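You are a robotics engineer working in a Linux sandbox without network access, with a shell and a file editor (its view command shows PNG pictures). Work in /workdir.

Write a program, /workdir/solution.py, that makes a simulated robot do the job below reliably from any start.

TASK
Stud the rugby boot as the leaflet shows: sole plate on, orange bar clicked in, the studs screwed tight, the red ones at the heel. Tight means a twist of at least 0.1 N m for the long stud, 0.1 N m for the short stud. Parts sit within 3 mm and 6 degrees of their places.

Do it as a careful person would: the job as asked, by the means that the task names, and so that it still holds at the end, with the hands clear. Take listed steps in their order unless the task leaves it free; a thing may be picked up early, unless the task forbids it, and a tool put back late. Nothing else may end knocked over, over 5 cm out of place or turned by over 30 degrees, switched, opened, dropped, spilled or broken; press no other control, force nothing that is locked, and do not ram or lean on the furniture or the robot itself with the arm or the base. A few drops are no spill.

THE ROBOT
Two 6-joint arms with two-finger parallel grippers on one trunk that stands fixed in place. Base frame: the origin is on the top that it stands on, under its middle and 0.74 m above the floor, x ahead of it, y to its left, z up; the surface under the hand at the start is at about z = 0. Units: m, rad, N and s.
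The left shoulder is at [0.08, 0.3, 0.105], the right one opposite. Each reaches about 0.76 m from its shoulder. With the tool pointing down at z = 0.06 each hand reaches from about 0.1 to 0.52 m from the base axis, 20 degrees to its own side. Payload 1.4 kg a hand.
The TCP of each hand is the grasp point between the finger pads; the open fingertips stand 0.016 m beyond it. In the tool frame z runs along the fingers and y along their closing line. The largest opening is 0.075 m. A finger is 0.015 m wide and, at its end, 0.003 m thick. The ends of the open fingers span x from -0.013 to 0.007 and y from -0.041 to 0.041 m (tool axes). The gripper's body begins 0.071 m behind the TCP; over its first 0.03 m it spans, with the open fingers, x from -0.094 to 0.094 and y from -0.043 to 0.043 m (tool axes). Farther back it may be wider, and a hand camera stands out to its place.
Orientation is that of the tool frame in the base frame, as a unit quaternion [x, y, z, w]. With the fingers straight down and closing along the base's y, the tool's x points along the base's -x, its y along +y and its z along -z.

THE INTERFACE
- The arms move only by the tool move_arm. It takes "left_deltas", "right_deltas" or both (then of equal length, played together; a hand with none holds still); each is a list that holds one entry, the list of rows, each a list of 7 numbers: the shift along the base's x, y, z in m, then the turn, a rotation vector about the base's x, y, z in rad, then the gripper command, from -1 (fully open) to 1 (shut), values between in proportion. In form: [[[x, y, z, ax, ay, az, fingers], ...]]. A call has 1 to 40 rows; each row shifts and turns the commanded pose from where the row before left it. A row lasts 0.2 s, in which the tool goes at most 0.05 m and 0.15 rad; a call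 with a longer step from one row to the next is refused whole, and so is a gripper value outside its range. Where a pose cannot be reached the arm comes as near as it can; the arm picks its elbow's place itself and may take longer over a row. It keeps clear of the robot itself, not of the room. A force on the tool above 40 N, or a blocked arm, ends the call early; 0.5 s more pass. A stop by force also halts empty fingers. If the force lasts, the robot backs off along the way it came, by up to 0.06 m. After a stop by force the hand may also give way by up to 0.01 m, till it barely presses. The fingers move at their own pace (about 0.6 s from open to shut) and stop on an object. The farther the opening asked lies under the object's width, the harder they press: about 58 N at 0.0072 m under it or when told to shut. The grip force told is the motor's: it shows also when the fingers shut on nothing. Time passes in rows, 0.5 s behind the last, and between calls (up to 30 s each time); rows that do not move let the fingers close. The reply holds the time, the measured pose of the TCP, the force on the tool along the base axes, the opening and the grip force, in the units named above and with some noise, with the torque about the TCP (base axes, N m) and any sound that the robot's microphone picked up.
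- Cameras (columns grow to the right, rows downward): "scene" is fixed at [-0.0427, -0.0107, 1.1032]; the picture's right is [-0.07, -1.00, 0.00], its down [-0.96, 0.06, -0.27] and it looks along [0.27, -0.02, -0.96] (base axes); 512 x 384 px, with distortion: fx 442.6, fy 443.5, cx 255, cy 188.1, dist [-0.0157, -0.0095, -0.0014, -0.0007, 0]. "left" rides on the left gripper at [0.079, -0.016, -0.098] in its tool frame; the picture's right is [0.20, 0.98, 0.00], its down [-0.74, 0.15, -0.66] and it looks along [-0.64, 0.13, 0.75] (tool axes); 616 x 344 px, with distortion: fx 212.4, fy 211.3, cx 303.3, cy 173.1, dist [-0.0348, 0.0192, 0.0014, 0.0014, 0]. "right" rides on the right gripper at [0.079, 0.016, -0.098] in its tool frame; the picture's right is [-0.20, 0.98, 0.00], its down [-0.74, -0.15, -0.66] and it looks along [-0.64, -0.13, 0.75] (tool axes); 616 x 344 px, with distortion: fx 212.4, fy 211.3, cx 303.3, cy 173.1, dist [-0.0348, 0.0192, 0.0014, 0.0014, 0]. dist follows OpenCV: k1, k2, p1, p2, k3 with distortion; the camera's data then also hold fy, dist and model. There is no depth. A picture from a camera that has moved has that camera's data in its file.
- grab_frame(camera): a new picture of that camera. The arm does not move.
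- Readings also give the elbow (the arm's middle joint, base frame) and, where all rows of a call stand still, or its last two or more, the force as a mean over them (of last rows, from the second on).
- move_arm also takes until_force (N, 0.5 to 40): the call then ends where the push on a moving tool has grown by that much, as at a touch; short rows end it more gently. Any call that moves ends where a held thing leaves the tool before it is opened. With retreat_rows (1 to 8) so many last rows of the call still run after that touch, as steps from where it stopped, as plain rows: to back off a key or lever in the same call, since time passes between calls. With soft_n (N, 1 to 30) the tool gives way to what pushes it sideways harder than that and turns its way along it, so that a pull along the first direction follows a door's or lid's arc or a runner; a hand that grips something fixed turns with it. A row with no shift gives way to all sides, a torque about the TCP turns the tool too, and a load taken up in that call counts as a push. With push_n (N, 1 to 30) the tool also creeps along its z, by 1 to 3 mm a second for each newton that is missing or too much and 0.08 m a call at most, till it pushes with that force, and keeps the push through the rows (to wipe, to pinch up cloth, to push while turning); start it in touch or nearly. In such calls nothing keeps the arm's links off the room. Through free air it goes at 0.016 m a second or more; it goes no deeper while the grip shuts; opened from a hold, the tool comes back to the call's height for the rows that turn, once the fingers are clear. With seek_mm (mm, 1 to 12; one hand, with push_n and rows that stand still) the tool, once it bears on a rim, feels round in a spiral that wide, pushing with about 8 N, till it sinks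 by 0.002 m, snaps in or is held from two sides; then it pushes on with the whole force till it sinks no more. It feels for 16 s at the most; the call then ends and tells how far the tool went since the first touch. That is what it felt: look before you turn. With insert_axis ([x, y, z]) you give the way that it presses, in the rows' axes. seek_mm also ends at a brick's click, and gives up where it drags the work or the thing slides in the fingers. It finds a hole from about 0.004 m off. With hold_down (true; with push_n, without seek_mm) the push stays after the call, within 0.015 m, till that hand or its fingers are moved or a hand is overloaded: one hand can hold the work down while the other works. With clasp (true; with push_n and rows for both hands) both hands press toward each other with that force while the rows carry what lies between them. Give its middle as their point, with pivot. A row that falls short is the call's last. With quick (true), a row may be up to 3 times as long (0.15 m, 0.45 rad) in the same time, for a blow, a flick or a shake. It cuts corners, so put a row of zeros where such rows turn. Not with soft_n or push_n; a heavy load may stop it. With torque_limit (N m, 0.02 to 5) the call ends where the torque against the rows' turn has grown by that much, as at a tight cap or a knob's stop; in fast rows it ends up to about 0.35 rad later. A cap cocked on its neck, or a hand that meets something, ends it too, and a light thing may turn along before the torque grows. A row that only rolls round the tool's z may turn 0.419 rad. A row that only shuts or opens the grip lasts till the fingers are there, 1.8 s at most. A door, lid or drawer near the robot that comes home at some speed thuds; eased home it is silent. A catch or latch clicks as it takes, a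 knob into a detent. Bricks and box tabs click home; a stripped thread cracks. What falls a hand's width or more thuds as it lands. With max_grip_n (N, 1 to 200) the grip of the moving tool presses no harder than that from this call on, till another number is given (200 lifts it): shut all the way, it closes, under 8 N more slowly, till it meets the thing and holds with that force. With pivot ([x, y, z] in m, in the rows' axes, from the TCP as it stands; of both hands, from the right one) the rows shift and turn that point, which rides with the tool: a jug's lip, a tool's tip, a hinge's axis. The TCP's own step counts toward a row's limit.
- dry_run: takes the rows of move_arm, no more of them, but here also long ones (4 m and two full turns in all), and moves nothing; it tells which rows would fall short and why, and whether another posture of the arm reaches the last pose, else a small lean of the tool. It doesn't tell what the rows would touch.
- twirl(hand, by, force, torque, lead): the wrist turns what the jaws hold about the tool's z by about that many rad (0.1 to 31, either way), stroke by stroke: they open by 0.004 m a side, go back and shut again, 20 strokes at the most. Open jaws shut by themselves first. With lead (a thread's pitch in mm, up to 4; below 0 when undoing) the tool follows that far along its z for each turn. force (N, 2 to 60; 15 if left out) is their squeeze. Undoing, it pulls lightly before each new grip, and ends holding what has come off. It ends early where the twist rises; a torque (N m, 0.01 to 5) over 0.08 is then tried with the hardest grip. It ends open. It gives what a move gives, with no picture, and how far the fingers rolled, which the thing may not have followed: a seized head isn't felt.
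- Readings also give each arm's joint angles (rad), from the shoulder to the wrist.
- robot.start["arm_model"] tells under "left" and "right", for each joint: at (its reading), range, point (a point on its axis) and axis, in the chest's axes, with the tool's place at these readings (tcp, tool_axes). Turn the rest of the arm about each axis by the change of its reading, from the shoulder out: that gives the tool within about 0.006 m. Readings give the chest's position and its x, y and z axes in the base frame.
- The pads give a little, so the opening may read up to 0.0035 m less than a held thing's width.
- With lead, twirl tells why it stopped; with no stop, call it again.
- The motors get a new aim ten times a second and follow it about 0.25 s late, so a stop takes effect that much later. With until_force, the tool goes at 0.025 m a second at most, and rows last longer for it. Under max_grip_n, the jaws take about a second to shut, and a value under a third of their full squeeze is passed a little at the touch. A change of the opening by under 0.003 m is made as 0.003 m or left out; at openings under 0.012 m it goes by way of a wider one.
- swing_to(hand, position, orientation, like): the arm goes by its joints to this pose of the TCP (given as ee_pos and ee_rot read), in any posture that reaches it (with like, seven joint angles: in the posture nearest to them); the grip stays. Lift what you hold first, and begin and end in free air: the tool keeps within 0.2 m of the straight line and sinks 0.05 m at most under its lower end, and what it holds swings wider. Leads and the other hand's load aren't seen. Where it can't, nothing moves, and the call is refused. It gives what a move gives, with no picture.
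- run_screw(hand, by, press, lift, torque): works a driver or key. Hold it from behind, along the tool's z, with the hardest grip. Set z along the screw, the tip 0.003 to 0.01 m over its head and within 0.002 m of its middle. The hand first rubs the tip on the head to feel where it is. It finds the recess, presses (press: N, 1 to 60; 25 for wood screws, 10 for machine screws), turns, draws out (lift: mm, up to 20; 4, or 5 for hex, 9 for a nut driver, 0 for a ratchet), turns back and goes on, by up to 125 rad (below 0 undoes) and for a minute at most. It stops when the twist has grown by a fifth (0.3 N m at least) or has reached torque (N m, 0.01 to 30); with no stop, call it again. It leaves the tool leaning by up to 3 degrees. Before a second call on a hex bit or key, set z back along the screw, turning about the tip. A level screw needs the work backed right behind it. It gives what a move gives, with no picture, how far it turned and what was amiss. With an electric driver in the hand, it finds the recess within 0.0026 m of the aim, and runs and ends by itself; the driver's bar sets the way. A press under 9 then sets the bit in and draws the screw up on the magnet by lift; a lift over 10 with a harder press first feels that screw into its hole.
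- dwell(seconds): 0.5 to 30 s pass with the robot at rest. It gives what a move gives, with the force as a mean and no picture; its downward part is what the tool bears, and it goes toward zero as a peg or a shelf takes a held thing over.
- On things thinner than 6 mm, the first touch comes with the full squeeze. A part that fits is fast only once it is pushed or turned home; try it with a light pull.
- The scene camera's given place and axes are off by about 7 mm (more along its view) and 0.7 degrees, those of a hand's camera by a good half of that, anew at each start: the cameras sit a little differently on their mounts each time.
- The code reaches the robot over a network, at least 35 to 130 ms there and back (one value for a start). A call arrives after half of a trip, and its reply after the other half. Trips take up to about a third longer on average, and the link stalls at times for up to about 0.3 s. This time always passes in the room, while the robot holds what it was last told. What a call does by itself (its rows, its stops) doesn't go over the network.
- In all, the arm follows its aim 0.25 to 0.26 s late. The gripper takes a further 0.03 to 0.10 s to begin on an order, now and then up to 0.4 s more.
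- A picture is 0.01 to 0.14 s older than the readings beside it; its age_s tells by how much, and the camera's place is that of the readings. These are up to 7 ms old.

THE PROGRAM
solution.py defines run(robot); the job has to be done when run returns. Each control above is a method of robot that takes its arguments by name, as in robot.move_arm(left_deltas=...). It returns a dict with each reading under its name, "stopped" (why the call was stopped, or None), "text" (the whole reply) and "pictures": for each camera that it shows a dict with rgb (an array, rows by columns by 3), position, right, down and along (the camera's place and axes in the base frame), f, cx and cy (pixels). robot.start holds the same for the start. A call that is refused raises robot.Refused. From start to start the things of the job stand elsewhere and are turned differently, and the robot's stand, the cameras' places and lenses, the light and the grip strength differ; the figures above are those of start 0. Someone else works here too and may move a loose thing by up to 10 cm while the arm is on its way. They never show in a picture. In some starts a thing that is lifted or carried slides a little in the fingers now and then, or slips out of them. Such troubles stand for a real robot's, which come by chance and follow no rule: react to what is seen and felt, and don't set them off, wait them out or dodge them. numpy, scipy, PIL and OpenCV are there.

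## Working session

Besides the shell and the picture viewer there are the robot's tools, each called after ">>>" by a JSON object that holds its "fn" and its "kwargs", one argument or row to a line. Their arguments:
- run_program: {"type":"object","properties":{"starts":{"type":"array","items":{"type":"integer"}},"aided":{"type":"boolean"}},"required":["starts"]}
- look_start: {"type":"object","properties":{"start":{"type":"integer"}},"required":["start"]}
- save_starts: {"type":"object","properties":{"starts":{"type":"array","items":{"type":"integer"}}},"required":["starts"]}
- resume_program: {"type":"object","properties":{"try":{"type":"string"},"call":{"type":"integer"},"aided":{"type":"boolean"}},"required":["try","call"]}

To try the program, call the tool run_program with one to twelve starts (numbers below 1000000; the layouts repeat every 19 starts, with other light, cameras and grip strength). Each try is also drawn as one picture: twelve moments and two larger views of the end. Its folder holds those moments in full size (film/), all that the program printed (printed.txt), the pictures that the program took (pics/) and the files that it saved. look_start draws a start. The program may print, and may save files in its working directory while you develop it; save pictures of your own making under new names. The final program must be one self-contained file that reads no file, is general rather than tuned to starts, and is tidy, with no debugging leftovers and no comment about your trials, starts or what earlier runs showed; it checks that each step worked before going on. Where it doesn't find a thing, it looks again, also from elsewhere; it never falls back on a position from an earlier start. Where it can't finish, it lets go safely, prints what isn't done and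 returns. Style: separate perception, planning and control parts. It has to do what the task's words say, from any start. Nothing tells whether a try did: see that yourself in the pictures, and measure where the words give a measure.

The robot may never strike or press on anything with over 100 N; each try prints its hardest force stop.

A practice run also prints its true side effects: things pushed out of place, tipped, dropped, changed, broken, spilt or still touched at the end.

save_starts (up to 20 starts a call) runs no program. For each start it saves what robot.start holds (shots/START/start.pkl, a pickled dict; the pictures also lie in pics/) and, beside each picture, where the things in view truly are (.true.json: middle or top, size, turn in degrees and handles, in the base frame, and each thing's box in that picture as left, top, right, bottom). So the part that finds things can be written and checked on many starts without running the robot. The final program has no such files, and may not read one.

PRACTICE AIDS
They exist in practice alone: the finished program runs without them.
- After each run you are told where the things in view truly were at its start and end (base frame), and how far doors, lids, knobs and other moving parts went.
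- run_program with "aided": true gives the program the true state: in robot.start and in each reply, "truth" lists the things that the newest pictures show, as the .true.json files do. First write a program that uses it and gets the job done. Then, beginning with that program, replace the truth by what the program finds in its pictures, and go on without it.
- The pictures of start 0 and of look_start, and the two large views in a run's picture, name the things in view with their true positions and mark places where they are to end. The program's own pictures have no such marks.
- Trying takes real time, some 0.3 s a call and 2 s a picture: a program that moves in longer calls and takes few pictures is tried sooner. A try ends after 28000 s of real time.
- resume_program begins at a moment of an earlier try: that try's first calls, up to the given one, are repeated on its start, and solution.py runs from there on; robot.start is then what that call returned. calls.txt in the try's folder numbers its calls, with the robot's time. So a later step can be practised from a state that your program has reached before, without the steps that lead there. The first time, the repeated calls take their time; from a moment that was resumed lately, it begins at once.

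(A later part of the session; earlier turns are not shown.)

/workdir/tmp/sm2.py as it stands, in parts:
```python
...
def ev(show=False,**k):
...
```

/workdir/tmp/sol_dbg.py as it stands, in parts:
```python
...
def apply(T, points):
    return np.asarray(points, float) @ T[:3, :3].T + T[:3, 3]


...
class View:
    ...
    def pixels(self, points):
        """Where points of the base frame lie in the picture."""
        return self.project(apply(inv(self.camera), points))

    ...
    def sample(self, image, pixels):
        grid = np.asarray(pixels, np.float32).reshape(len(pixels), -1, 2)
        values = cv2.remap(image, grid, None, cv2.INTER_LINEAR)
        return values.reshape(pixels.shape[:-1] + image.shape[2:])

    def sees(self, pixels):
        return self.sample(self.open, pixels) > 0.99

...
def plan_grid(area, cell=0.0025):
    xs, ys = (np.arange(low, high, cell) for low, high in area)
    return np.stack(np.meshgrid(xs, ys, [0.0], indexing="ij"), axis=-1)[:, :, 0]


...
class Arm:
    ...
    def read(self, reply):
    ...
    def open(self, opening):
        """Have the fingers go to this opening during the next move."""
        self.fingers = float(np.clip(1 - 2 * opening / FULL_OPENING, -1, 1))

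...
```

```bash
cd /workdir; cat tmp/sm.py; echo ------; cat tmp/sm2.py; echo -----; cat dev/y9.py; echo ----; cat dev/p4b_spots.py
```

```text
import pickle,cv2,numpy as np,sys
sys.path.insert(0,'/workdir/tmp')
from sol_dbg import *
D=pickle.load(open('/workdir/tmp/sv.pkl','rb'))
def mkview(d):
    e=d['view']; ch=Chain(d['start']['arm_model'][e['hand']],np.array(d['start']['chest position']))
    cal=Calibration(ch,twist(np.array(Arm.MOUNTS[e['hand']]))); cal.values=e['values']
    p=dict(e['pic']); p['rgb']=cv2.imdecode(p['rgb'],1)
    v=View(p,cal,e['q'],e['lag'],e['opening']).past_hand()
    T=d['things']['plate']; M=inv(v.camera)@T
    fit=track(v,KINDS['plate'].model,M,NARROW)
    return v,(v.camera@fit.M if fit.share>0.6 else T)
def truth(d):
    P=[t for t in D0[d['run']]][0]; R=rot(np.radians(P['yaw'])*Z); c=np.array(P['centre'])
    out=[]
    for t in d['truth']:
        if t['name'].endswith('stud') and t['centre'][2]>0.14:
            p=R.T@(np.array(t['centre'])-c)+(-0.0018,-0.0033,-0.0025)
            fitted=norm(HOLES[:,:2]-p[:2]).min()<0.003 and t['tilt']<3 and t['centre'][2]<0.1505
            out.append((t['name'][:-5],p,fitted,t['tilt']))
    return out
D0={}
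for d in D:
    for t in d['truth']:
        if t['name']=='sole plate': D0[d['run']]=[t]
def smudge(view,T,studs,dbg=None,close=3,cap=0.25,sig=4.5,rs=0.014,eps=0.15,lift=0.5):
    cell=0.0015
    points=plan_grid(((-0.15,0.15),(-0.06,0.055)),cell)
    pixels=view.pixels(apply(T,points))
    inside=cv2.fillPoly(np.zeros(points.shape[:2],np.uint8),[np.round((PLATE_OUTLINE-points[0,0,:2])/cell)[:,::-1].astype(np.int32)],1)
    seen=view.sees(pixels)&(cv2.erode(inside,np.ones((5,5)))>0)&(norm(points[:,:,None]-HOLES).min(-1)>0.0075)
    seen&=(abs(points-SLOT)[...,:2]>SLOT_HALF+0.003).any(-1)
    for p in studs: seen&=norm((points-p)[...,:2])>rs
    if seen.sum()<300: return None,0
    shade=cv2.morphologyEx(np.log(view.sample(view.rgb,pixels)[...,1]+6),cv2.MORPH_CLOSE,np.ones((close,close)))
    basis=np.dstack([np.ones(seen.shape),points[...,0],points[...,1],points[...,0]**2])
    plain=seen
    for _ in range(3):
        level=basis@np.linalg.lstsq(basis[plain],shade[plain],rcond=None)[0]
        plain=seen&(level-shade<0.04)
    dark=np.clip(abs(level-shade)-0.02,0,cap)*seen
    score=cv2.GaussianBlur(dark,(0,0),sig)/(cv2.GaussianBlur(seen*1.0,(0,0),sig)+eps)
    i=np.unravel_index(score.argmax(),score.shape)
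    if dbg is not None: dbg.append(np.hstack([dark/cap*200+55*seen,score*1500]).clip(0,255).astype(np.uint8))
    eye=apply(inv(T),view.camera[:3,3]); p=points[i]
    return p+(eye-p)*lift*0.01/eye[2],score[i]
if __name__=='__main__':
    out=[]
    for d in D:
        v,T=mkview(d); tr=truth(d)
        bodies=[apply(inv(v.camera),box_corners(Box(T@pose((*p[:2],0)),PIECES[k].model.corners.min(0).clip((-1,-1,0)),PIECES[k].model.corners.max(0)))) for k,p,f,_ in tr if f]
        bodies.append(apply(inv(v.camera),box_corners(Box(T@BAR_SEAT,PIECES['bar'].model.corners.min(0),PIECES['bar'].model.corners.max(0)))))
        v=v.without(bodies)
        loose=[(k,p,t) for k,p,f,t in tr if not f]
        vis=[(k,p,t) for k,p,t in loose if v.sees(v.pixels(apply(T,p[None]+np.array([[0,0,0],[.006,0,0],[-.006,0,0],[0,.006,0],[0,-.006,0]])))).sum()>=3]
        v.rgb=v.rgb.astype(np.float16); v.open=v.open.astype(np.uint8)
        if len(out)<330 : out.append((d['run'],d['clock'],v,T,[p for k,p,f,_ in tr if f],loose,vis))
        elif np.random.rand()<0.3: out.append((d['run'],d['clock'],v,T,[p for k,p,f,_ in tr if f],loose,vis))
    pickle.dump(out,open('/workdir/tmp/sm.pkl','wb'))
------
import sys; sys.path.insert(0,'/workdir/tmp')
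import pickle,numpy as np,cv2
src=open('/workdir/tmp/sm.py').read().replace("D=pickle.load(open('/workdir/tmp/sv.pkl','rb'))","D=[]").split("if __name__")[0]; exec(src)
S=pickle.load(open('/workdir/tmp/sm.pkl','rb'))
def ev(show=False,**k):
    hit=[];false=[];miss=[];ims=[]
    for run,clock,v0,T,studs,loose,vis in S:
        v=copy.copy(v0); v.rgb=v0.rgb.astype(np.float32); v.open=v0.open.astype(np.float32); dbg=[]
        p,s=smudge(v,T,studs,dbg,**k)
        if p is None: continue
        near=[(norm((q-p)[:2]),(p-q)[:2],kk,t) for kk,q,t in loose if norm((q-p)[:2])<0.018]
        if near and vis: hit.append((s,near[0][0],*near[0][1],near[0][2]=='short'))
        elif not near:
            (miss if vis else false).append(s)
            if s>0.05 or vis: ims.append(dbg[0])
    h=np.array(hit); g=h[h[:,4]>0]
    print(k,'hits',len(g),'score',np.percentile(g[:,0],[0,5,25,50]).round(3),'err',(1e3*np.percentile(g[:,1],[50,90,100])).round(1),'bias',(1e3*g[:,2:4].mean(0)).round(1),'| false',len(false),np.percentile(false,[50,95,99,100]).round(3),'| miss',np.round(miss,3))
    if show and ims: ims=ims[:20]; ims+=[0*ims[0]]*(-len(ims)%10); cv2.imwrite('/workdir/tmp/a.png',np.vstack([np.hstack(ims[i:i+10]) for i in range(0,len(ims),10)]))
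if __name__=='__main__':
    ev(True); ev(close=4); ev(lift=0); ev(lift=1); ev(sig=6); ev(rs=0.016); ev(cap=0.15); ev(eps=0.05)
-----

# forced faults: each stud is let go on the plate once, near its hole
_tap=Job.tap_in; DONE=set(); _start=Job.start_stud
def start_stud(job,kind,hole):
    job.hole=hole; return _start(job,kind,hole)
def tap_in(job,arm,T,tip,doubt):
    key=tuple(job.hole)
    if key in DONE or job.carried.part.on_end or (job.hole[0]<0 and RNG.uniform()<0.5):
        DONE.add(key); return _tap(job,arm,T,tip,doubt)
    DONE.add(key)
    goal=np.array([np.clip(job.hole[0],-0.1,0.08),-0.005*(job.hole[0]>0),0]); d=goal-job.hole
    off=job.scene.frame('plate')[:3,:3]@(d*RNG.uniform(0.3,0.7)+np.r_[RNG.uniform(-0.004,0.004,2),0])
    arm.line(shifted(T,off+0.006*Z),0.008,tip); arm.lower(0.007,tip)
    arm.load=(); arm.grip(0.03)
    raise Trouble('(dropped on purpose)')
Job.tap_in=tap_in; Job.start_stud=start_stud
_work=work
def work(robot):
    global RNG
    RNG=np.random.default_rng(int(abs(robot.start['left_ee_pos'][0]*1e4+robot.start['right_ee_pos'][2]*1e7)))
    _work(robot)
----


# A stud's frame has its origin on the seat, z toward the tip of the cone and x through a corner of the hex.
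HEX_FLATS, HEX_HEIGHT, SHANK, PITCH = 0.017, 0.008, 0.007, 0.0008
ON_CORNERS = 0.0172          # the fingers' opening reads more than this on a stud's corners, less on its flats
STUD_LENGTH = {"long": 0.0208, "short": 0.0169}
BAR_CORNERS = MM * np.array([(s * x, y, z) for s in (-1, 1) for y in (-7, 7) for x, z in ((30, 0), (30, 7), (18, 14))])


def ring(radius, z, count):
    return np.array([radius * direction(angle) + z * Z for angle in np.arange(count) * 2 * np.pi / count])


def stud_solid(length):
    corner = HEX_FLATS / np.sqrt(3)
    pieces = [(corner, 0, corner, HEX_HEIGHT, 6), (0.0076, HEX_HEIGHT - MM, 0.0061, length, 20),
              (0.0023, MM, 0.0023, -SHANK, 10)]
    return Solid([np.vstack([ring(r0, z0, n), ring(r1, z1, n)]) for r0, z0, r1, z1, n in pieces], 0.0015)


@dataclass
class Piece:
    """A kind of small part: its shape, its middle and size, the edge length (mm) that makes a sighting, and
    the ways it can lie: tilt about y, roll about z, and how much (mm of edge) speaks against that way."""
    model: Solid
    middle: np.ndarray
    radius: float
    enough: float
    attitudes: tuple

    @property
    def reach(self):
        """How far round a point it is looked for."""
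        return 0.35 * self.radius + 0.004

    def rests(self):
        return [(self.lying(tilt, roll), doubt) for tilt, roll, doubt in self.attitudes]

    def lying(self, tilt, roll):
        """Its pose when it lies so with its middle over the origin."""
        R = rot(np.radians(tilt) * Y) @ rot(np.radians(roll) * Z)
        return pose((*-(R @ self.middle)[:2], -(self.model.corners @ R[2]).min()), R)


PIECES = {
    "long": Piece(stud_solid(STUD_LENGTH["long"]), 0.009 * Z, 0.014, 20,
                  ((100, 30, 0), (106, 0, 0.5), (180, 0, 6), (49, 30, 6), (0, 0, 6))),
    "short": Piece(stud_solid(STUD_LENGTH["short"]), 0.007 * Z, 0.013, 16,
                   ((90, 30, 0), (105, 30, 1.5), (112, 0, 1.5), (180, 0, 6), (49, 30, 6), (0, 0, 6))),
    "bar": Piece(Solid([BAR_CORNERS], 0.003), 0.007 * Z, 0.031, 45, ((0, 0, 0), (90, 90, 8), (180, 0, 12))),
}


@dataclass
class Part:
    """A thing to pick up: its pose, the height of what it rests on, and its scores for each way of lying."""
    kind: str
    T: np.ndarray
    ground: float
    score: float = 0.0
    evidence: np.ndarray = 0.0

    @property
    def middle(self):
        return apply(self.T, PIECES[self.kind].middle if self.kind in PIECES else (0, 0, 0))

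    @property
    def tilt(self):
        return np.arccos(np.clip(self.T[2, 2], -1, 1))

    @property
    def on_end(self):
        return abs(self.T[2, 2]) > 0.95

    @property
    def upset(self):
        """Whether it lies so that no grip can seat it."""
        return self.T[2, 2] < (-0.95 if self.kind in STUD_LENGTH else 0.5)


def pixel_shifts(view, point, reach):
    """A grid of shifts in the picture that covers so many metres round a point."""
    count = reach * view.focal[0] / norm(point - view.camera[:3, 3])
    steps = np.arange(-np.ceil(count), count + 1, max(1, count // 10))
    return np.stack(np.meshgrid(steps, steps), axis=-1).reshape(-1, 2)


def locate(view, kind, point, ground, rests, reach, evidence=0.0):
    """The part near a point, in the likeliest of these rest poses; `evidence` is from an earlier look."""
    piece, to_camera, eye = PIECES[kind], inv(view.camera), view.camera[:3, 3]
    shifts, yaws = pixel_shifts(view, point, reach), np.radians(np.arange(0, 360, 6))
    poses = [to_camera @ flat_pose(*point[:2], yaw, ground) for yaw in yaws]
    scores = np.array([scan([view], Placed(piece.model, rest), poses, shifts) - doubt for rest, doubt in rests])
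    evidence = evidence + scores.max(2)
    i, k = np.unravel_index(evidence.argmax(), evidence.shape)
    rest = rests[i][0]
    middle = np.r_[point[:2], ground + apply(rest, piece.middle)[2]]
    ray = view.camera[:3, :3] @ view.rays(view.pixels(middle) + shifts[scores[i, k].argmax()])[0]
    place = flat_pose(*(eye + ray * (middle[2] - eye[2]) / ray[2])[:2], yaws[k], ground)
    spread = (0.002, 0.002, 0.0003, 0.01, 0.01, 0.08)
    fit = track(view, Placed(piece.model, rest), to_camera @ place, spread, (2, 1.5, 1.5))
    return Part(kind, view.camera @ fit.M @ rest, ground, scores[i, k].max(), evidence)


def ramp(value, low, high):
    return np.clip((value - low) / (high - low), 0, 1)


def tints(rgb, seen):
    """How red, how grey and how orange each cell of a plan view is against the table round it."""
    r, g, b = np.moveaxis(np.log(rgb + 6), -1, 0)
    shades = np.dstack([r - g, g - b, g / 2])
    shades -= np.median(shades[seen], axis=0)
    coded = np.clip(128 + 150 * shades * seen[..., None], 0, 255).astype(np.uint8)
    ruddy, yellow, bright = np.moveaxis(shades - (cv2.medianBlur(coded, 25) - 128.0) / 150, -1, 0)
    strong, orange = ramp(ruddy, 0.25, 0.5), ramp(yellow - 0.15 * ruddy, 0, 0.12)
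    grey = 0.6 * ramp(-ruddy - yellow, 0.04, 0.25) * ramp(bright, -0.2, 0)
    return np.dstack([strong * (1 - orange), grey, strong * orange])


def plan_grid(area, cell=0.0025):
    xs, ys = (np.arange(low, high, cell) for low, high in area)
    return np.stack(np.meshgrid(xs, ys, [0.0], indexing="ij"), axis=-1)[:, :, 0]


def find_spots(views, points):
    """For each kind of small part, the grid points where its colour shows and how clearly, the clearest first."""
    colours, sight = np.zeros(points.shape), np.zeros(points.shape[:2])
    for view in views:
        pixels, way = view.pixels(points), view.camera[:3, 3] - points
        sharpness = np.minimum((view.focal[0] * 0.0025 * way[..., 2] / norm(way) ** 2) ** 2, 4)
        seen = view.sees(pixels) & (sharpness > 0.2)
        if seen.sum() > 500:
            colours += (seen * sharpness)[..., None] * tints(view.sample(view.rgb, pixels), seen)
            sight += seen * sharpness
    red, grey, orange = np.moveaxis(colours / (sight[..., None] + 0.3), -1, 0)
    spots = {}
    for kind, colour, rivals, size in (("long", red, orange, 2), ("short", grey, 0.15 * (sight < 0.13), 2),
                                       ("bar", orange, 0, 4)):
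        near = cv2.GaussianBlur(colour, (0, 0), size)
        clear = near - 2 * cv2.GaussianBlur(colour + rivals, (0, 0), 4 * size)
        peaks = np.argwhere((near == cv2.dilate(near, np.ones((4 * size + 1,) * 2))) & (clear > 0.07))
        spots[kind] = sorted(((points[i, j], clear[i, j]) for i, j in peaks), key=lambda spot: -spot[1])
    return spots
```

```bash
cd /workdir; cat dev/p9_grips.py; cat dev/p4_parts.py
```

```text
# ======================================================================================
# Planning: where to look from, how to grip and where to put down
# ======================================================================================

LEANS = np.radians(np.arange(-35, 85, 5))
YAWS = np.radians(np.arange(0, 360, 10))
OPENINGS = {"plate": 0.025, "bar": 0.032, "long": 0.032, "short": 0.032}
STROKE_OPENING = 0.028
# Where the fingertips reach on the plate and on the bar, and how high above a stud's seat or the table.
GRIP_POINTS = {"plate": MM * np.array([-37, -1.1, -4.5]), "bar": MM * np.array([0, 0, 7.5])}
RAILS = np.outer([-0.0145, 0.0145], Y)          # beside the slot; only there has the plate two parallel faces
TIP_HEIGHT = 0.0022
STROKE_HEIGHT = 0.0038          # lower, they are wedged between stud and plate; higher, they slide off the hex
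STUD_PINCH = 0.008 * Z
ENTERED = SHANK - 0.002          # height of a stud's seat over the plate when its thread begins to catch
CATCH, STROKE = np.radians(40), np.radians(60)
GOOD_EASE = 0.45


@dataclass
class Move:
    """How an arm takes a thing, and the tool's pose where it leaves it: in its seat, or on the table on the way."""
    arm: object
    take: np.ndarray
    opening: float
    leave: np.ndarray
    merit: float
    final: bool = True


@dataclass
class Screwing:
    """A stud in its hole: a yaw at which the fingers face its flats, how far they turned it, how often missed it."""
    kind: str
    hole: np.ndarray
    flats: float
    turned: float = 0.0
    misses: int = 0

    @property
    def height(self):
        return max(ENTERED - PITCH * self.turned / (2 * np.pi), 0)

    def tool(self, centre, yaw, lean):
        return pinching(centre + (STROKE_HEIGHT + 0.5 * self.height) * Z, tool_axes(yaw, lean))

    def facing(self, yaw):
        """The yaw that faces two flats and leaves most of a stroke that may begin at `yaw`."""
        return yaw + 0.1 - (yaw + 0.1 - self.flats) % STROKE


def yaw_of(tool):
    return heading(np.cross(tool[:3, 1], Z))


def footing(part):
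    """A frame at the point that the fingertips reach when they grip a thing, with x along the thing."""
    if part.kind == "plate":
        return part.T @ pose(GRIP_POINTS["plate"])
    if part.kind == "bar":
        point = apply(part.T, GRIP_POINTS[part.kind])
        return flat_pose(*point[:2], heading(part.T[:, 0]), point[2])
    if part.on_end:
        return pose(part.T[:3, 3] + TIP_HEIGHT * Z)
    return flat_pose(*apply(part.T, STUD_PINCH)[:2], heading(part.T[:, 2]), part.ground + TIP_HEIGHT)


def worst_in_turn(ease, turn):
    """For each of YAWS (last axis), the least ease on a clockwise turn from it."""
    return np.min([np.roll(ease, k, axis=-1) for k in range(round(turn / YAWS[1]) + 1)], axis=0)


def takes(part, direct=True):
    """Tool poses that grip a thing, with their openings and awkwardness. Only `direct` ones can seat it."""
    leans, usual = LEANS[LEANS < 0.9], OPENINGS[part.kind]
    ways = [(point, yaw, 0, usual, 0) for point in (RAILS if part.kind == "plate" else [0 * Z])
            for yaw in ((0, np.pi) if part.kind in GRIP_POINTS else (0,))]
    if part.kind == "plate" and not direct:
        ways += [((a + b) / 2 - GRIP_POINTS["plate"] * (1, 1, 0), heading(a - b) + side, 0, norm(a - b) - 0.003, 0.6)
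                 for a, b in (HOLES[[2, 4]], HOLES[[3, 5]]) for side in (-np.pi / 2, np.pi / 2)]
    elif part.kind == "bar" and not direct:
        ways = [(slide * X + (0.013 * abs(roll) - 0.005) * Z, yaw + skew, roll, usual,
                 8 * abs(slide) + abs(roll) + abs(skew))
                for slide in (0, -0.02, 0.02) for yaw in (0, np.pi)
                for skew in (0, -0.25, 0.25) for roll in (0, -0.2, 0.2)]
    elif part.kind in STUD_LENGTH and part.on_end:
        ways, leans = [(0 * Z, yaw, 0, usual, 0) for yaw in YAWS], LEANS[abs(LEANS - 0.57) < 0.14]
    elif not direct:
        ways = [(0.015 * abs(roll) * Z - 0.002 * X + slide * direction(yaw), yaw, roll,
                 usual + 0.008 * (abs(np.sin(yaw)) > 0.6),
                 0.2 * abs(np.sin(yaw)) + 0.3 * abs(np.sin(2 * yaw)) + abs(roll) + 30 * abs(slide))
                for yaw in np.radians(np.arange(0, 360, 15))
                for roll in 0.15 * np.arange(-2, 3) for slide in (0, -0.004, 0.004)]
    found = [(footing(part) @ pinching(point, rot(roll * direction(yaw)) @ tool_axes(yaw, lean)), opening, awkward)
             for point, yaw, roll, opening, awkward in ways for lean in leans]
    return [np.array(column) for column in zip(*found)]


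def rightings(part):
    """Like `takes`, for an upset thing; and with each grip the pose that tips the thing most of a quarter turn back."""
    point, found = apply(part.T, 0.004 * Z), []
    for yaw in heading(part.T[:, 0]) + np.array([-np.pi / 2, np.pi / 2]) if part.kind == "bar" else YAWS:
        for leans in itertools.permutations((-0.5, -0.35, 0.7, 0.85), 2):
            take, hold = (at(point, tool_axes(yaw, lean)) for lean in leans)
            take = shifted(take, max(part.ground + TIP_HEIGHT - lowest(take), 0) * Z)
            tipped = hold @ inv(take) @ part.T
            floor = min(apply(tipped, PIECES[part.kind].model.corners)[:, 2].min(), lowest(hold) - TIP_HEIGHT)
            if tipped[2, 2] - part.T[2, 2] > 0.6:
                found.append((take, 0.072 if part.kind == "bar" else OPENINGS[part.kind],
                              1.35 - abs(leans[0] - leans[1]), shifted(hold, (part.ground - floor) * Z)))
    return [np.array(column) for column in zip(*found)]


def varied(tools, merit, count):
    """The indices of the best of some poses, without those that are turned much like a better one."""
    chosen, merit = [], merit.copy()
    while len(chosen) < count and merit.max() > 0:
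        chosen.append(merit.argmax())
        merit[(tools[:, :3, :3] * tools[chosen[-1], :3, :3]).sum((1, 2)) > 1 + 2 * np.cos(0.16)] = 0
    return chosen


class Planner:
    """Chooses viewpoints and grips in the scene as it is known; grips that failed count for less."""

    def __init__(self, scene):
        self.scene, self.arms, self.failed = scene, scene.arms, []
        self.leeway = 0.0          # how far a finger may push small loose things aside

    def obstacles(self, arm, part=None, resting=False):
        """All that an arm must keep clear of, but for one thing. The other arm may be taken as `resting`."""
        boxes = [box.shrunk(self.leeway * (name == "holder")) for name, own in self.scene.furniture().items()
                 if not (part and name == part.kind) for box in own]
        other = next(other for other in self.arms if other is not arm)
        shape, q = other.shape(), other.rest if resting else other.q
        foot = [top - depth * Z for top in (other.chain.base, other.chain.frames(q)[0][0])
                for depth in (0, 0.025, 0.05)]
        centres, radii = [*shape.balls(q[None])[0], *foot], [*(shape.radii + 0.01), *[0.053] * len(foot)]
        for kind, spots in self.scene.spots.items():
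            for point in spots:
                if not (part and kind == part.kind and norm((point - part.middle)[:2]) < PIECES[kind].radius):
                    centres.append(point)
                    radii.append(PIECES[kind].radius - self.leeway)
        return boxes + [Balls(centres, radii)]

    def ease(self, arm, tools, openings, part=None, **options):
        obstacles, openings = self.obstacles(arm, part, True), np.broadcast_to(openings, tools.shape[:-2])
        ease = np.zeros(openings.shape)
        for opening in np.unique(openings):
            ease[openings == opening] = arm.shape(opening, ()).ease(tools[openings == opening], obstacles, **options)
        for move in self.failed:
            apart = norm((tools - move.take)[..., :3, 3]) / 0.04 + norm((tools - move.take)[..., :3, 2]) / 0.3
            ease *= 1 - 0.6 * np.exp(-apart ** 2) * (move.arm is arm)
        return ease

    def viewpoint(self, arm, point, distance, side=None, slant=0.45):
        """Joints that have the camera look at a point, as nearly as may be toward `side` and this far off the
        vertical, with what they cost."""
        lens, obstacles = arm.calibration.lens(), self.obstacles(arm, resting=True)
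        spots = [apply(lens, distance * far * np.array([0, -0.3, 0.954])) for far in (1, 1.25, 1.6)]
        poses = np.array([at(point, tool_axes(yaw, lean), spot)
                          for spot in spots for yaw in YAWS[::2] for lean in LEANS[::2]])
        q = arm.motors(poses)
        easy = (arm.chain.slack(q) > 0.06) & (abs(q[:, 0]) < 1.9)
        poses, q = poses[easy], q[easy]
        if not len(q):
            return None, np.inf
        way = point - (poses @ lens)[:, :3, 3]
        far, way = norm(way), way / norm(way)[:, None]
        sight = point - way[:, None] * np.linspace(0.045, distance, 12)[:, None]
        cost = abs(np.arccos(-way[:, 2]) - slant) + norm((q - arm.q) * JOINT_WEIGHT) + 2 * (far / distance - 1)
        cost += 0 if side is None else 0.5 * abs(wrap(np.arctan2(way[:, 1], way[:, 0]) - side))
        cost += 5 * (np.min([obstacle.distance(sight).min(1) for obstacle in obstacles], axis=0) < 0.012)
        cost[arm.shape(FULL_OPENING, ()).clearance(q, obstacles) < 0.015] = np.inf
        return q[cost.argmin()], cost.min()

    def entries(self, arm, hole):
        """For each of LEANS, the best pose in which to set a stud in a hole and turn it till it catches."""
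        tools = np.array([[at(hole + ENTERED * Z + STUD_PINCH, tool_axes(yaw, lean)) for yaw in YAWS]
                          for lean in LEANS])
        ease = worst_in_turn(self.ease(arm, tools, OPENINGS["long"], rises=(0, 0.05)), CATCH)
        ease *= 0.7 + 0.1 * np.maximum(worst_in_turn(ease, YAWS[1]) + np.roll(ease, -1, axis=1), 0)
        return tools[np.arange(len(LEANS)), ease.argmax(1)], ease.max(1)

    def stroke(self, arm, hole):
        """The yaw and lean at which to begin the strokes that screw a stud down, and their ease."""
        leans = LEANS[abs(LEANS - 0.6) < 0.2]
        tools = np.array([[pinching(hole + STROKE_HEIGHT * Z, tool_axes(yaw, lean)) for yaw in YAWS] for lean in leans])
        ease = worst_in_turn(self.ease(arm, tools, STROKE_OPENING), STROKE + 2 * YAWS[1])
        swing = np.nan_to_num(abs(arm.motors(np.roll(tools, 4, axis=1))[..., 4]))
        i, k = np.unravel_index((ease - 0.3 * swing - abs(leans - 0.55)[:, None]).argmax(), ease.shape)
        return YAWS[k] - YAWS[1], leans[i], ease[i, k]

    def next_faces(self, part, move):
        """A grip on an upright stud, turned from its corners toward its flats as far as is easy."""
        angles = np.radians([0, -20, 20, -30, 30])
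        tools = np.array([turned(move.take, angle * Z, part.middle) for angle in angles])
        return tools[(self.ease(move.arm, tools, move.opening, part).clip(0, GOOD_EASE) * angles ** 2).argmax()]

    def seating(self, arm, part, tools, seat, entries):
        """For grips on a thing, the tool's poses with the thing in its seat, and their merit."""
        if part.kind in GRIP_POINTS:
            seats = [seat, seat @ flat_pose(0, 0, np.pi)][:2 if part.kind == "bar" else 1]
            leaves = np.array([T @ inv(part.T) @ tools for T in seats])
            ease = self.ease(arm, leaves, OPENINGS[part.kind], part if part.kind == "plate" else None, rises=(0, 0.05))
            ease *= 1 - 0.6 * abs(np.arcsin(tools[:, 2, 0]) + 0.45)
            return leaves[ease.argmax(0), np.arange(len(tools))], ease.max(0)
        axis = part.T[:3, 2] @ tools[:, :3, :3]
        lean = np.arctan2(-axis[:, 0], -axis[:, 2])
        merit = np.interp(lean, LEANS, entries[1], -1, -1) * (1 - 0.6 * abs(lean - 0.55)).clip(0.1)
        return entries[0][abs(lean[:, None] - LEANS).argmin(1)], merit

    def direct(self, arm, parts, seat, entries):
        """For each of several poses of a thing, the best move that takes it straight to its seat."""
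        tools, openings, _ = takes(parts[0])
        leaves, merit = self.seating(arm, parts[0], tools, seat, entries)
        keep = merit >= min(0, merit.max())
        tools = np.array([part.T for part in parts])[:, None] @ inv(parts[0].T) @ tools[keep]
        ease = self.ease(arm, tools, openings[keep], parts[0])
        total = np.minimum(ease, merit[keep]) * (0.7 + 0.1 * (ease + merit[keep]).clip(0))
        return [Move(arm, own[k], openings[keep][k], leaves[keep][k], row[k])
                for own, row, k in zip(tools, total, total.argmax(1))]

    def stagings(self, part):
        """The thing as it would lie in free places of the bench, turned in all ways."""
        obstacles, places = self.obstacles(self.arms[0], part, True), []
        if part.kind == "plate":
            lying, outline = pose(PLATE_THICKNESS * Z), np.c_[PLATE_OUTLINE, np.zeros(len(PLATE_OUTLINE))]
            room, cell, yaws = 0.015, 0.02, YAWS
        else:
            bottom = apply(part.T, PIECES[part.kind].model.corners)[:, 2].min()
            lying, outline = pose((*-part.middle[:2], -bottom)) @ part.T, np.zeros((1, 3))
            room, cell, yaws = PIECES[part.kind].radius + 0.035, 0.045, YAWS[::3]
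        grid = plan_grid(((0.14, 0.65), (-0.495, 0.5)), cell).reshape(-1, 3)
        for yaw in yaws:
            rims = grid[:, None] + apply(flat_pose(0, 0, yaw) @ lying, outline)
            gap = np.min([obstacle.distance(rims) for obstacle in obstacles], axis=0)
            free = (gap > room) & self.scene.on_bench(rims, 2 * room)
            places += [Part(part.kind, flat_pose(x, y, yaw) @ lying, 0) for x, y, _ in grid[free.all(1)]]
        return places

    def shift(self, part, places, onward, tools, openings, awkward, holds=None):
        """The best move that takes a thing by one of these grips to one of these places, each with its merit."""
        order, holds = np.argsort(-onward)[:600 if part.kind == "plate" else 150], tools if holds is None else holds
        carries, best = np.array([places[i].T for i in order]).reshape(-1, 4, 4) @ inv(part.T), None
        for arm in self.arms if places else ():
            ease = self.ease(arm, tools, openings, part) * (1 - np.minimum(awkward, 0.8))
            for k in varied(tools, ease, 16):
                leaves = carries @ holds[k]
                merits = np.array([self.ease(arm, leaves, openings[k], part), onward[order], 0 * order + ease[k]])
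                merit = 0.1 * merits.min(0) * (3 + merits.sum(0).clip(0) / 2 - 2 * norm((leaves - tools[k])[:, :3, 3]))
                if best is None or merit.max() > best.merit:
                    best = Move(arm, tools[k], openings[k], leaves[merit.argmax()], merit.max(), False)
        return best

    def moves(self, part, seat):
        """Moves that bring a thing to its seat or, if those are hard, to a place from where they are easier."""
        entries = {arm: None if part.kind in GRIP_POINTS else self.entries(arm, seat[:3, 3]) for arm in self.arms}
        moves = [self.direct(arm, [part], seat, entries[arm])[0] for arm in self.arms]
        if max(move.merit for move in moves) < GOOD_EASE:
            places = self.stagings(part)
            onward = np.max([[move.merit for move in self.direct(arm, [part] + places, seat, entries[arm])[1:]]
                             for arm in self.arms], axis=0)
            moves.append(self.shift(part, places, onward, *takes(part, direct=False)))
        return moves

    def tippings(self, part):
        """Moves that tip an upset thing back or, if those are hard, bring it to a place where they are easier."""
        places, ways = self.stagings(part), rightings(part)
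        moves = [self.shift(part, places, 1 + 0.01 * np.sin(np.arange(len(places))), *ways)]
        if moves[0] is None or moves[0].merit < 0.5 * GOOD_EASE:
            tools = np.array([place.T for place in places]).reshape(-1, 1, 4, 4) @ inv(part.T) @ ways[0]
            onward = np.max([self.ease(arm, tools, ways[1], part).max(1) for arm in self.arms], axis=0)
            moves.append(self.shift(part, places, onward, *takes(part, direct=False)))
        return moves

    def move(self, part, seat):
        """The best next move for a thing on its way to its seat; None if there is none. The plate may be seen
        a little too low to be gripped clear of the table, so it is planned for as lying on it."""
        lift = max(MM - part.ground, 0) if part.kind == "plate" else 0
        part = Part(part.kind, shifted(part.T, lift * Z), part.ground + lift)
        for self.leeway in (0, 0.004, 0.008):
            moves = self.tippings(part) if part.upset else self.moves(part, seat)
            moves = [move for move in moves if move and move.merit > 0]
            if moves:
                break
        self.leeway = 0.0
        for move in moves:
            move.take = shifted(move.take, -lift * Z)
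        return max(moves, key=lambda move: move.merit, default=None)


def facing_like(seen, part):
    """A bar is the same either way round; this turns it to face as it did before."""
    if seen.kind == "bar" and seen.T[:3, 0] @ part.T[:3, 0] < 0:
        seen.T = seen.T @ flat_pose(0, 0, np.pi)
    return seen


def centred(held, kind):
    """A thing's pose in the tool frame once the fingers have squared it up between them."""
    point = GRIP_POINTS.get(kind, STUD_PINCH)
    if kind == "plate":
        point = min(point + RAILS, key=lambda rail: abs(apply(held, rail)[1]))
    up = held[:3, 2] * (1, 0, 1)
    if norm(up) < 0.9 or (kind in GRIP_POINTS and abs(held[1, 1]) < 0.9):
        return held
    across = Y * (np.sign(held[1, 1]) if kind in GRIP_POINTS else 1)
    R = np.column_stack([np.cross(across, up / norm(up)), across, up / norm(up)])
    return at(apply(held, point) * (1, 0, 1), R, point)


def load_balls(kind, held):
    """Balls round a thing in the hand."""
    if kind == "plate":
        centres, radius = np.c_[PLATE_OUTLINE, np.full(len(PLATE_OUTLINE), -0.002)][::2], 0.006
    elif kind == "bar":
        centres, radius = np.array([(x, 0, 0.006) for x in (-0.024, -0.012, 0, 0.012, 0.024)]), 0.009
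    else:
        centres, radius = np.outer([0.001, 0.012], Z), 0.01
    return np.c_[apply(held, centres), np.full(len(centres), radius)]


class HoleSearch:
    """Where a hole may lie round its expected place, given the taps that missed it. Its place is least sure
    in the direction in which the camera looks."""

    CATCHES = 0.0011          # how near a tap has to be

    def __init__(self, yaw, doubt):
        steps = np.arange(-0.012, 0.0121, 0.00025)
        self.offsets = np.stack(np.meshgrid(steps, steps, [0.0], indexing="ij"), axis=-1)[:, :, 0]
        self.belief = (1 + norm(self.offsets @ rot(yaw * Z) / (doubt, 0.0008 + 0.1 * doubt, 1)) ** 2 / 5) ** -3.5

    def missed(self, offset, surely):
        self.belief *= 1 - surely / (1 + (norm((self.offsets - offset)[..., :2]) / self.CATCHES) ** 6)

    def likeliest(self):
        chance = cv2.GaussianBlur(self.belief, (0, 0), 2.5)
        return self.offsets[np.unravel_index(chance.argmax(), chance.shape)]

# ======================================================================================
# Perception: what the things look like
# ======================================================================================

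WHITE, WARM = (0, 0, 1), (1, 0, -1)
# Plate and boot share a frame: x toward the toe, z = 0 at the top of the seated plate and of the inserts.
PLATE_OUTLINE = MM * np.array([
    (-143.7, 5.3), (-143.8, -5.4), (-137, -20.4), (-129.6, -26.7), (-120, -31.5), (-102.4, -34.4),
    (-86.7, -33.9), (-74.8, -31.4), (-46.1, -23), (-35, -22.8), (-21.4, -27.2), (7.6, -42.5), (26.2, -49),
    (39.8, -51.7), (65.4, -52.9), (77.1, -52.4), (92.6, -49.1), (110.6, -44), (125.1, -36.8), (134.5, -27.5),
    (140.2, -15.7), (140.2, -4.2), (133.9, 8.5), (125.4, 17.7), (116.1, 24.7), (101.5, 32.5), (79.8, 40.9),
    (66.3, 43.7), (42.2, 46.2), (29.3, 45.3), (15.6, 41.9), (6.5, 38.3), (-20.6, 23.9), (-34.2, 20.4),
    (-46.7, 21.6), (-72.6, 30.8), (-85, 33.8), (-97.8, 34.8), (-112.3, 33.2), (-121, 31.1), (-129.4, 26.9),
    (-136.8, 20.7)])
INSOLE_OUTLINE = MM * np.array([
    (-126.9, 0), (-123, -8.5), (-115.2, -13.2), (-96.1, -16.4), (-38.8, -17.8), (-9.6, -22.7), (20.6, -29.4),
    (43.2, -33.3), (72.2, -34.1), (93.4, -30), (110.8, -23.9), (119.5, -17.5), (123.6, -10.2), (120.3, -3.6),
    (114.6, 2.8), (105.3, 9.7), (76.6, 22.4), (59.9, 25.6), (35.6, 27.9), (13.2, 24.1), (-8.2, 19), (-27.2, 16.4),
    (-45.8, 15.9), (-64, 16.6), (-92.5, 17), (-114.8, 13.6), (-123, 8.8)])
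INSOLE_DEPTH = 0.0045
HOLES = MM * np.array([(-106.9, 21.5, 0), (-106.9, -21.5, 0), (35.3, 27.4, 0), (35.3, -32.6, 0),
                       (94.8, 18.2, 0), (94.8, -31.8, 0)])
SLOT, SLOT_HALF = MM * np.array([-38.7, -1.1, 0]), MM * np.array([30.4, 7.3])
PLATE_THICKNESS = 0.005
HOLDER_HALF = MM * np.array([79.7, 54.7])
HOLDER_TOP = 0.015
HOLDER_HOLES = MM * np.array([(x, y, 0) for x in (-52, 0, 52) for y in (-27, 27)])
LEAFLET_SIZE = (0.42, 0.297)
LEAFLET_LEAN = np.radians(27)


def rectangle(low, high):
    return np.array([low, (high[0], low[1]), high, (low[0], high[1])], float)


@dataclass
class Kind:
    """A kind of flat thing: its edges, its pose over its place on the table and how surely it has that pose,
    the grid on which it is searched, and how many edge points make a sighting."""
    model: Slab
    rest: np.ndarray
    spread: tuple
    cell: float
    enough: int
    rough: float = 1

    def stands(self, T):
        place = T @ inv(self.rest)
        return abs(place[2, 3]) < 0.04 and place[2, 2] > 0.98


KINDS = {
    "boot": Kind(Slab(line_edges(INSOLE_OUTLINE, 0.006, WARM, True).moved(pose(-INSOLE_DEPTH * Z)), 0,
                      hole_edges(HOLES, 0.0026, WARM, 8)),
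                 pose((0, 0, 0.143)), (1, 1, 0.002, 0.002, 0.002, 3), 0.006, 45),
    "leaflet": Kind(Slab(line_edges(rectangle((-LEAFLET_SIZE[0] / 2, 0), (LEAFLET_SIZE[0] / 2, LEAFLET_SIZE[1])),
                                    0.015, WHITE, True), 0, None),
                    pose((0, 0, 0), rot((np.pi / 2 - LEAFLET_LEAN) * X)), (1, 1, 1, 0.03, 3, 3), 0.015, 35, 20),
    "plate": Kind(Slab(line_edges(PLATE_OUTLINE, 0.007, WHITE, True), PLATE_THICKNESS,
                       hole_edges(HOLES, 0.0059, WHITE)
                       + line_edges(rectangle(SLOT[:2] - SLOT_HALF, SLOT[:2] + SLOT_HALF)[::-1], 0.006, WHITE, True)),
                  pose((0, 0, 0.017)), (1, 1, 0.0005, 0.004, 0.003, 3), 0.006, 55),
    "holder": Kind(Slab(line_edges(rectangle(-HOLDER_HALF, HOLDER_HALF), 0.008, WARM, True), 0,
                        hole_edges(HOLDER_HOLES, 0.003, WARM, 6)),
                   pose((0, 0, HOLDER_TOP)), (1, 1, 0.0005, 0.002, 0.002, 3), 0.007, 40, 2),
}
# Boxes round the things, in their own frames.
BULK = {
    "boot": [((-0.146, -0.046, -0.143), (-0.02, 0.04, -0.007)), ((-0.02, -0.055, -0.143), (0.11, 0.048, -0.007)),
             ((0.11, -0.046, -0.05), (0.142, 0.03, -0.007)), ((-0.139, -0.048, -0.143), (0.139, 0.048, -0.128))],
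    "leaflet": [((-0.212, 0, -0.004), (0.212, 0.3, 0.002)), ((-0.212, 0, -0.1), (0.212, 0.25, 0))],
    "plate": [((-0.144, -0.035, -0.005), (-0.01, 0.035, 0)), ((-0.01, -0.053, -0.005), (0.14, 0.047, 0))],
    "holder": [((*-HOLDER_HALF, -HOLDER_TOP), (*HOLDER_HALF, 0))],
}
PLATE_REST = [((-0.093, -0.046, -0.017), (-0.072, 0.046, -0.005)), ((0.07, -0.046, -0.017), (0.091, 0.046, -0.005)),
              ((-0.08, -0.012, -0.017), (0.08, 0.012, -0.012))]
# The bench round the boot's stand, and the board at its back.
BENCH_HALF = np.array([0.62, 0.41])
BACKBOARD = ((-0.66, 0.43, -0.143), (0.66, 0.5, -0.02))
FINGER_LINES = MM * np.array([[(2.6, 0, 15.8), (-7.3, 0, 11.8), (-40.2, 0, -31.4)],
                              [(9.2, 16.7, -41.5), (8.1, 6.6, -14.3), (7.05, 2.4, 14.0)]])


def finger_edges(opening):
    lines = FINGER_LINES + (0, opening / 2, 0)
    edges = [line_edges(line, 0.003, (1, 0, -0.7)) for line in (*lines[:, ::-1], *(lines * (1, -1, 1)))]
    return sum(edges[1:], edges[0])
```

```bash
cd /workdir; time python - <<'E'
exec(open('/workdir/tmp/sm2.py').read().split("if __name__=='__main__':\n    ev(True)")[0])
print(len(S))
ev(True)
E
python -c "
import cv2; a=cv2.imread('/workdir/tmp/a.png'); print(a.shape)"
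```

```text
379
{} hits 196 score [0.112 0.133 0.168 0.186] err [ 5.1 10.  16.8] bias [-1.6  0.5] | false 136 [0.123 0.164 0.176 0.177] | miss [0.204 0.197 0.198 0.198 0.209 0.2   0.119 0.165 0.139 0.193 0.186 0.132 0.123 0.2  ]
(400, 1540, 3)
real	0m4.336s
user	0m3.866s
sys	0m0.627s
```

View /workdir/tmp/a.png

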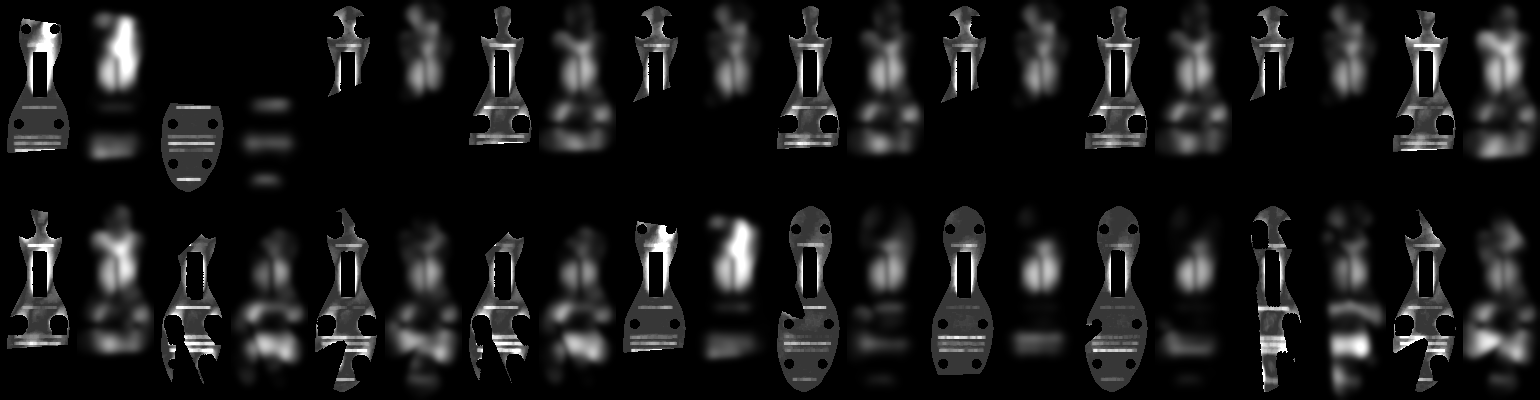

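```bash
cd /workdir; cat > tmp/sm3.py <<'E'
exec(open('/workdir/tmp/sm2.py').read().split("if __name__=='__main__':\n    ev(True)")[0])
ims=[]; last=None
for run,clock,v0,T,studs,loose,vis in S:
    if not vis or vis[0][0]!='short': continue
    key=(run,round(vis[0][1][0],2),round(vis[0][1][1],2))
    if key==last: continue
    last=key
    v=copy.copy(v0); v.rgb=v0.rgb.astype(np.float32); v.open=v0.open.astype(np.float32)
    points=plan_grid(((-0.15,0.15),(-0.06,0.055)),0.001)
    px=v.pixels(apply(T,points))
    im=(v.sample(v.rgb,px)*(0.3+0.7*v.sees(px))[...,None]).clip(0,255).astype(np.uint8)[...,::-1].copy()
    ims.append(im)
print(len(ims))
ims=ims[:36]; ims+=[0*ims[0]]*(-len(ims)%12)
cv2.imwrite('/workdir/tmp/a.png',np.vstack([np.hstack(ims[i:i+12]) for i in range(0,len(ims),12)]))
E
python tmp/sm3.py
```

```text
48
```

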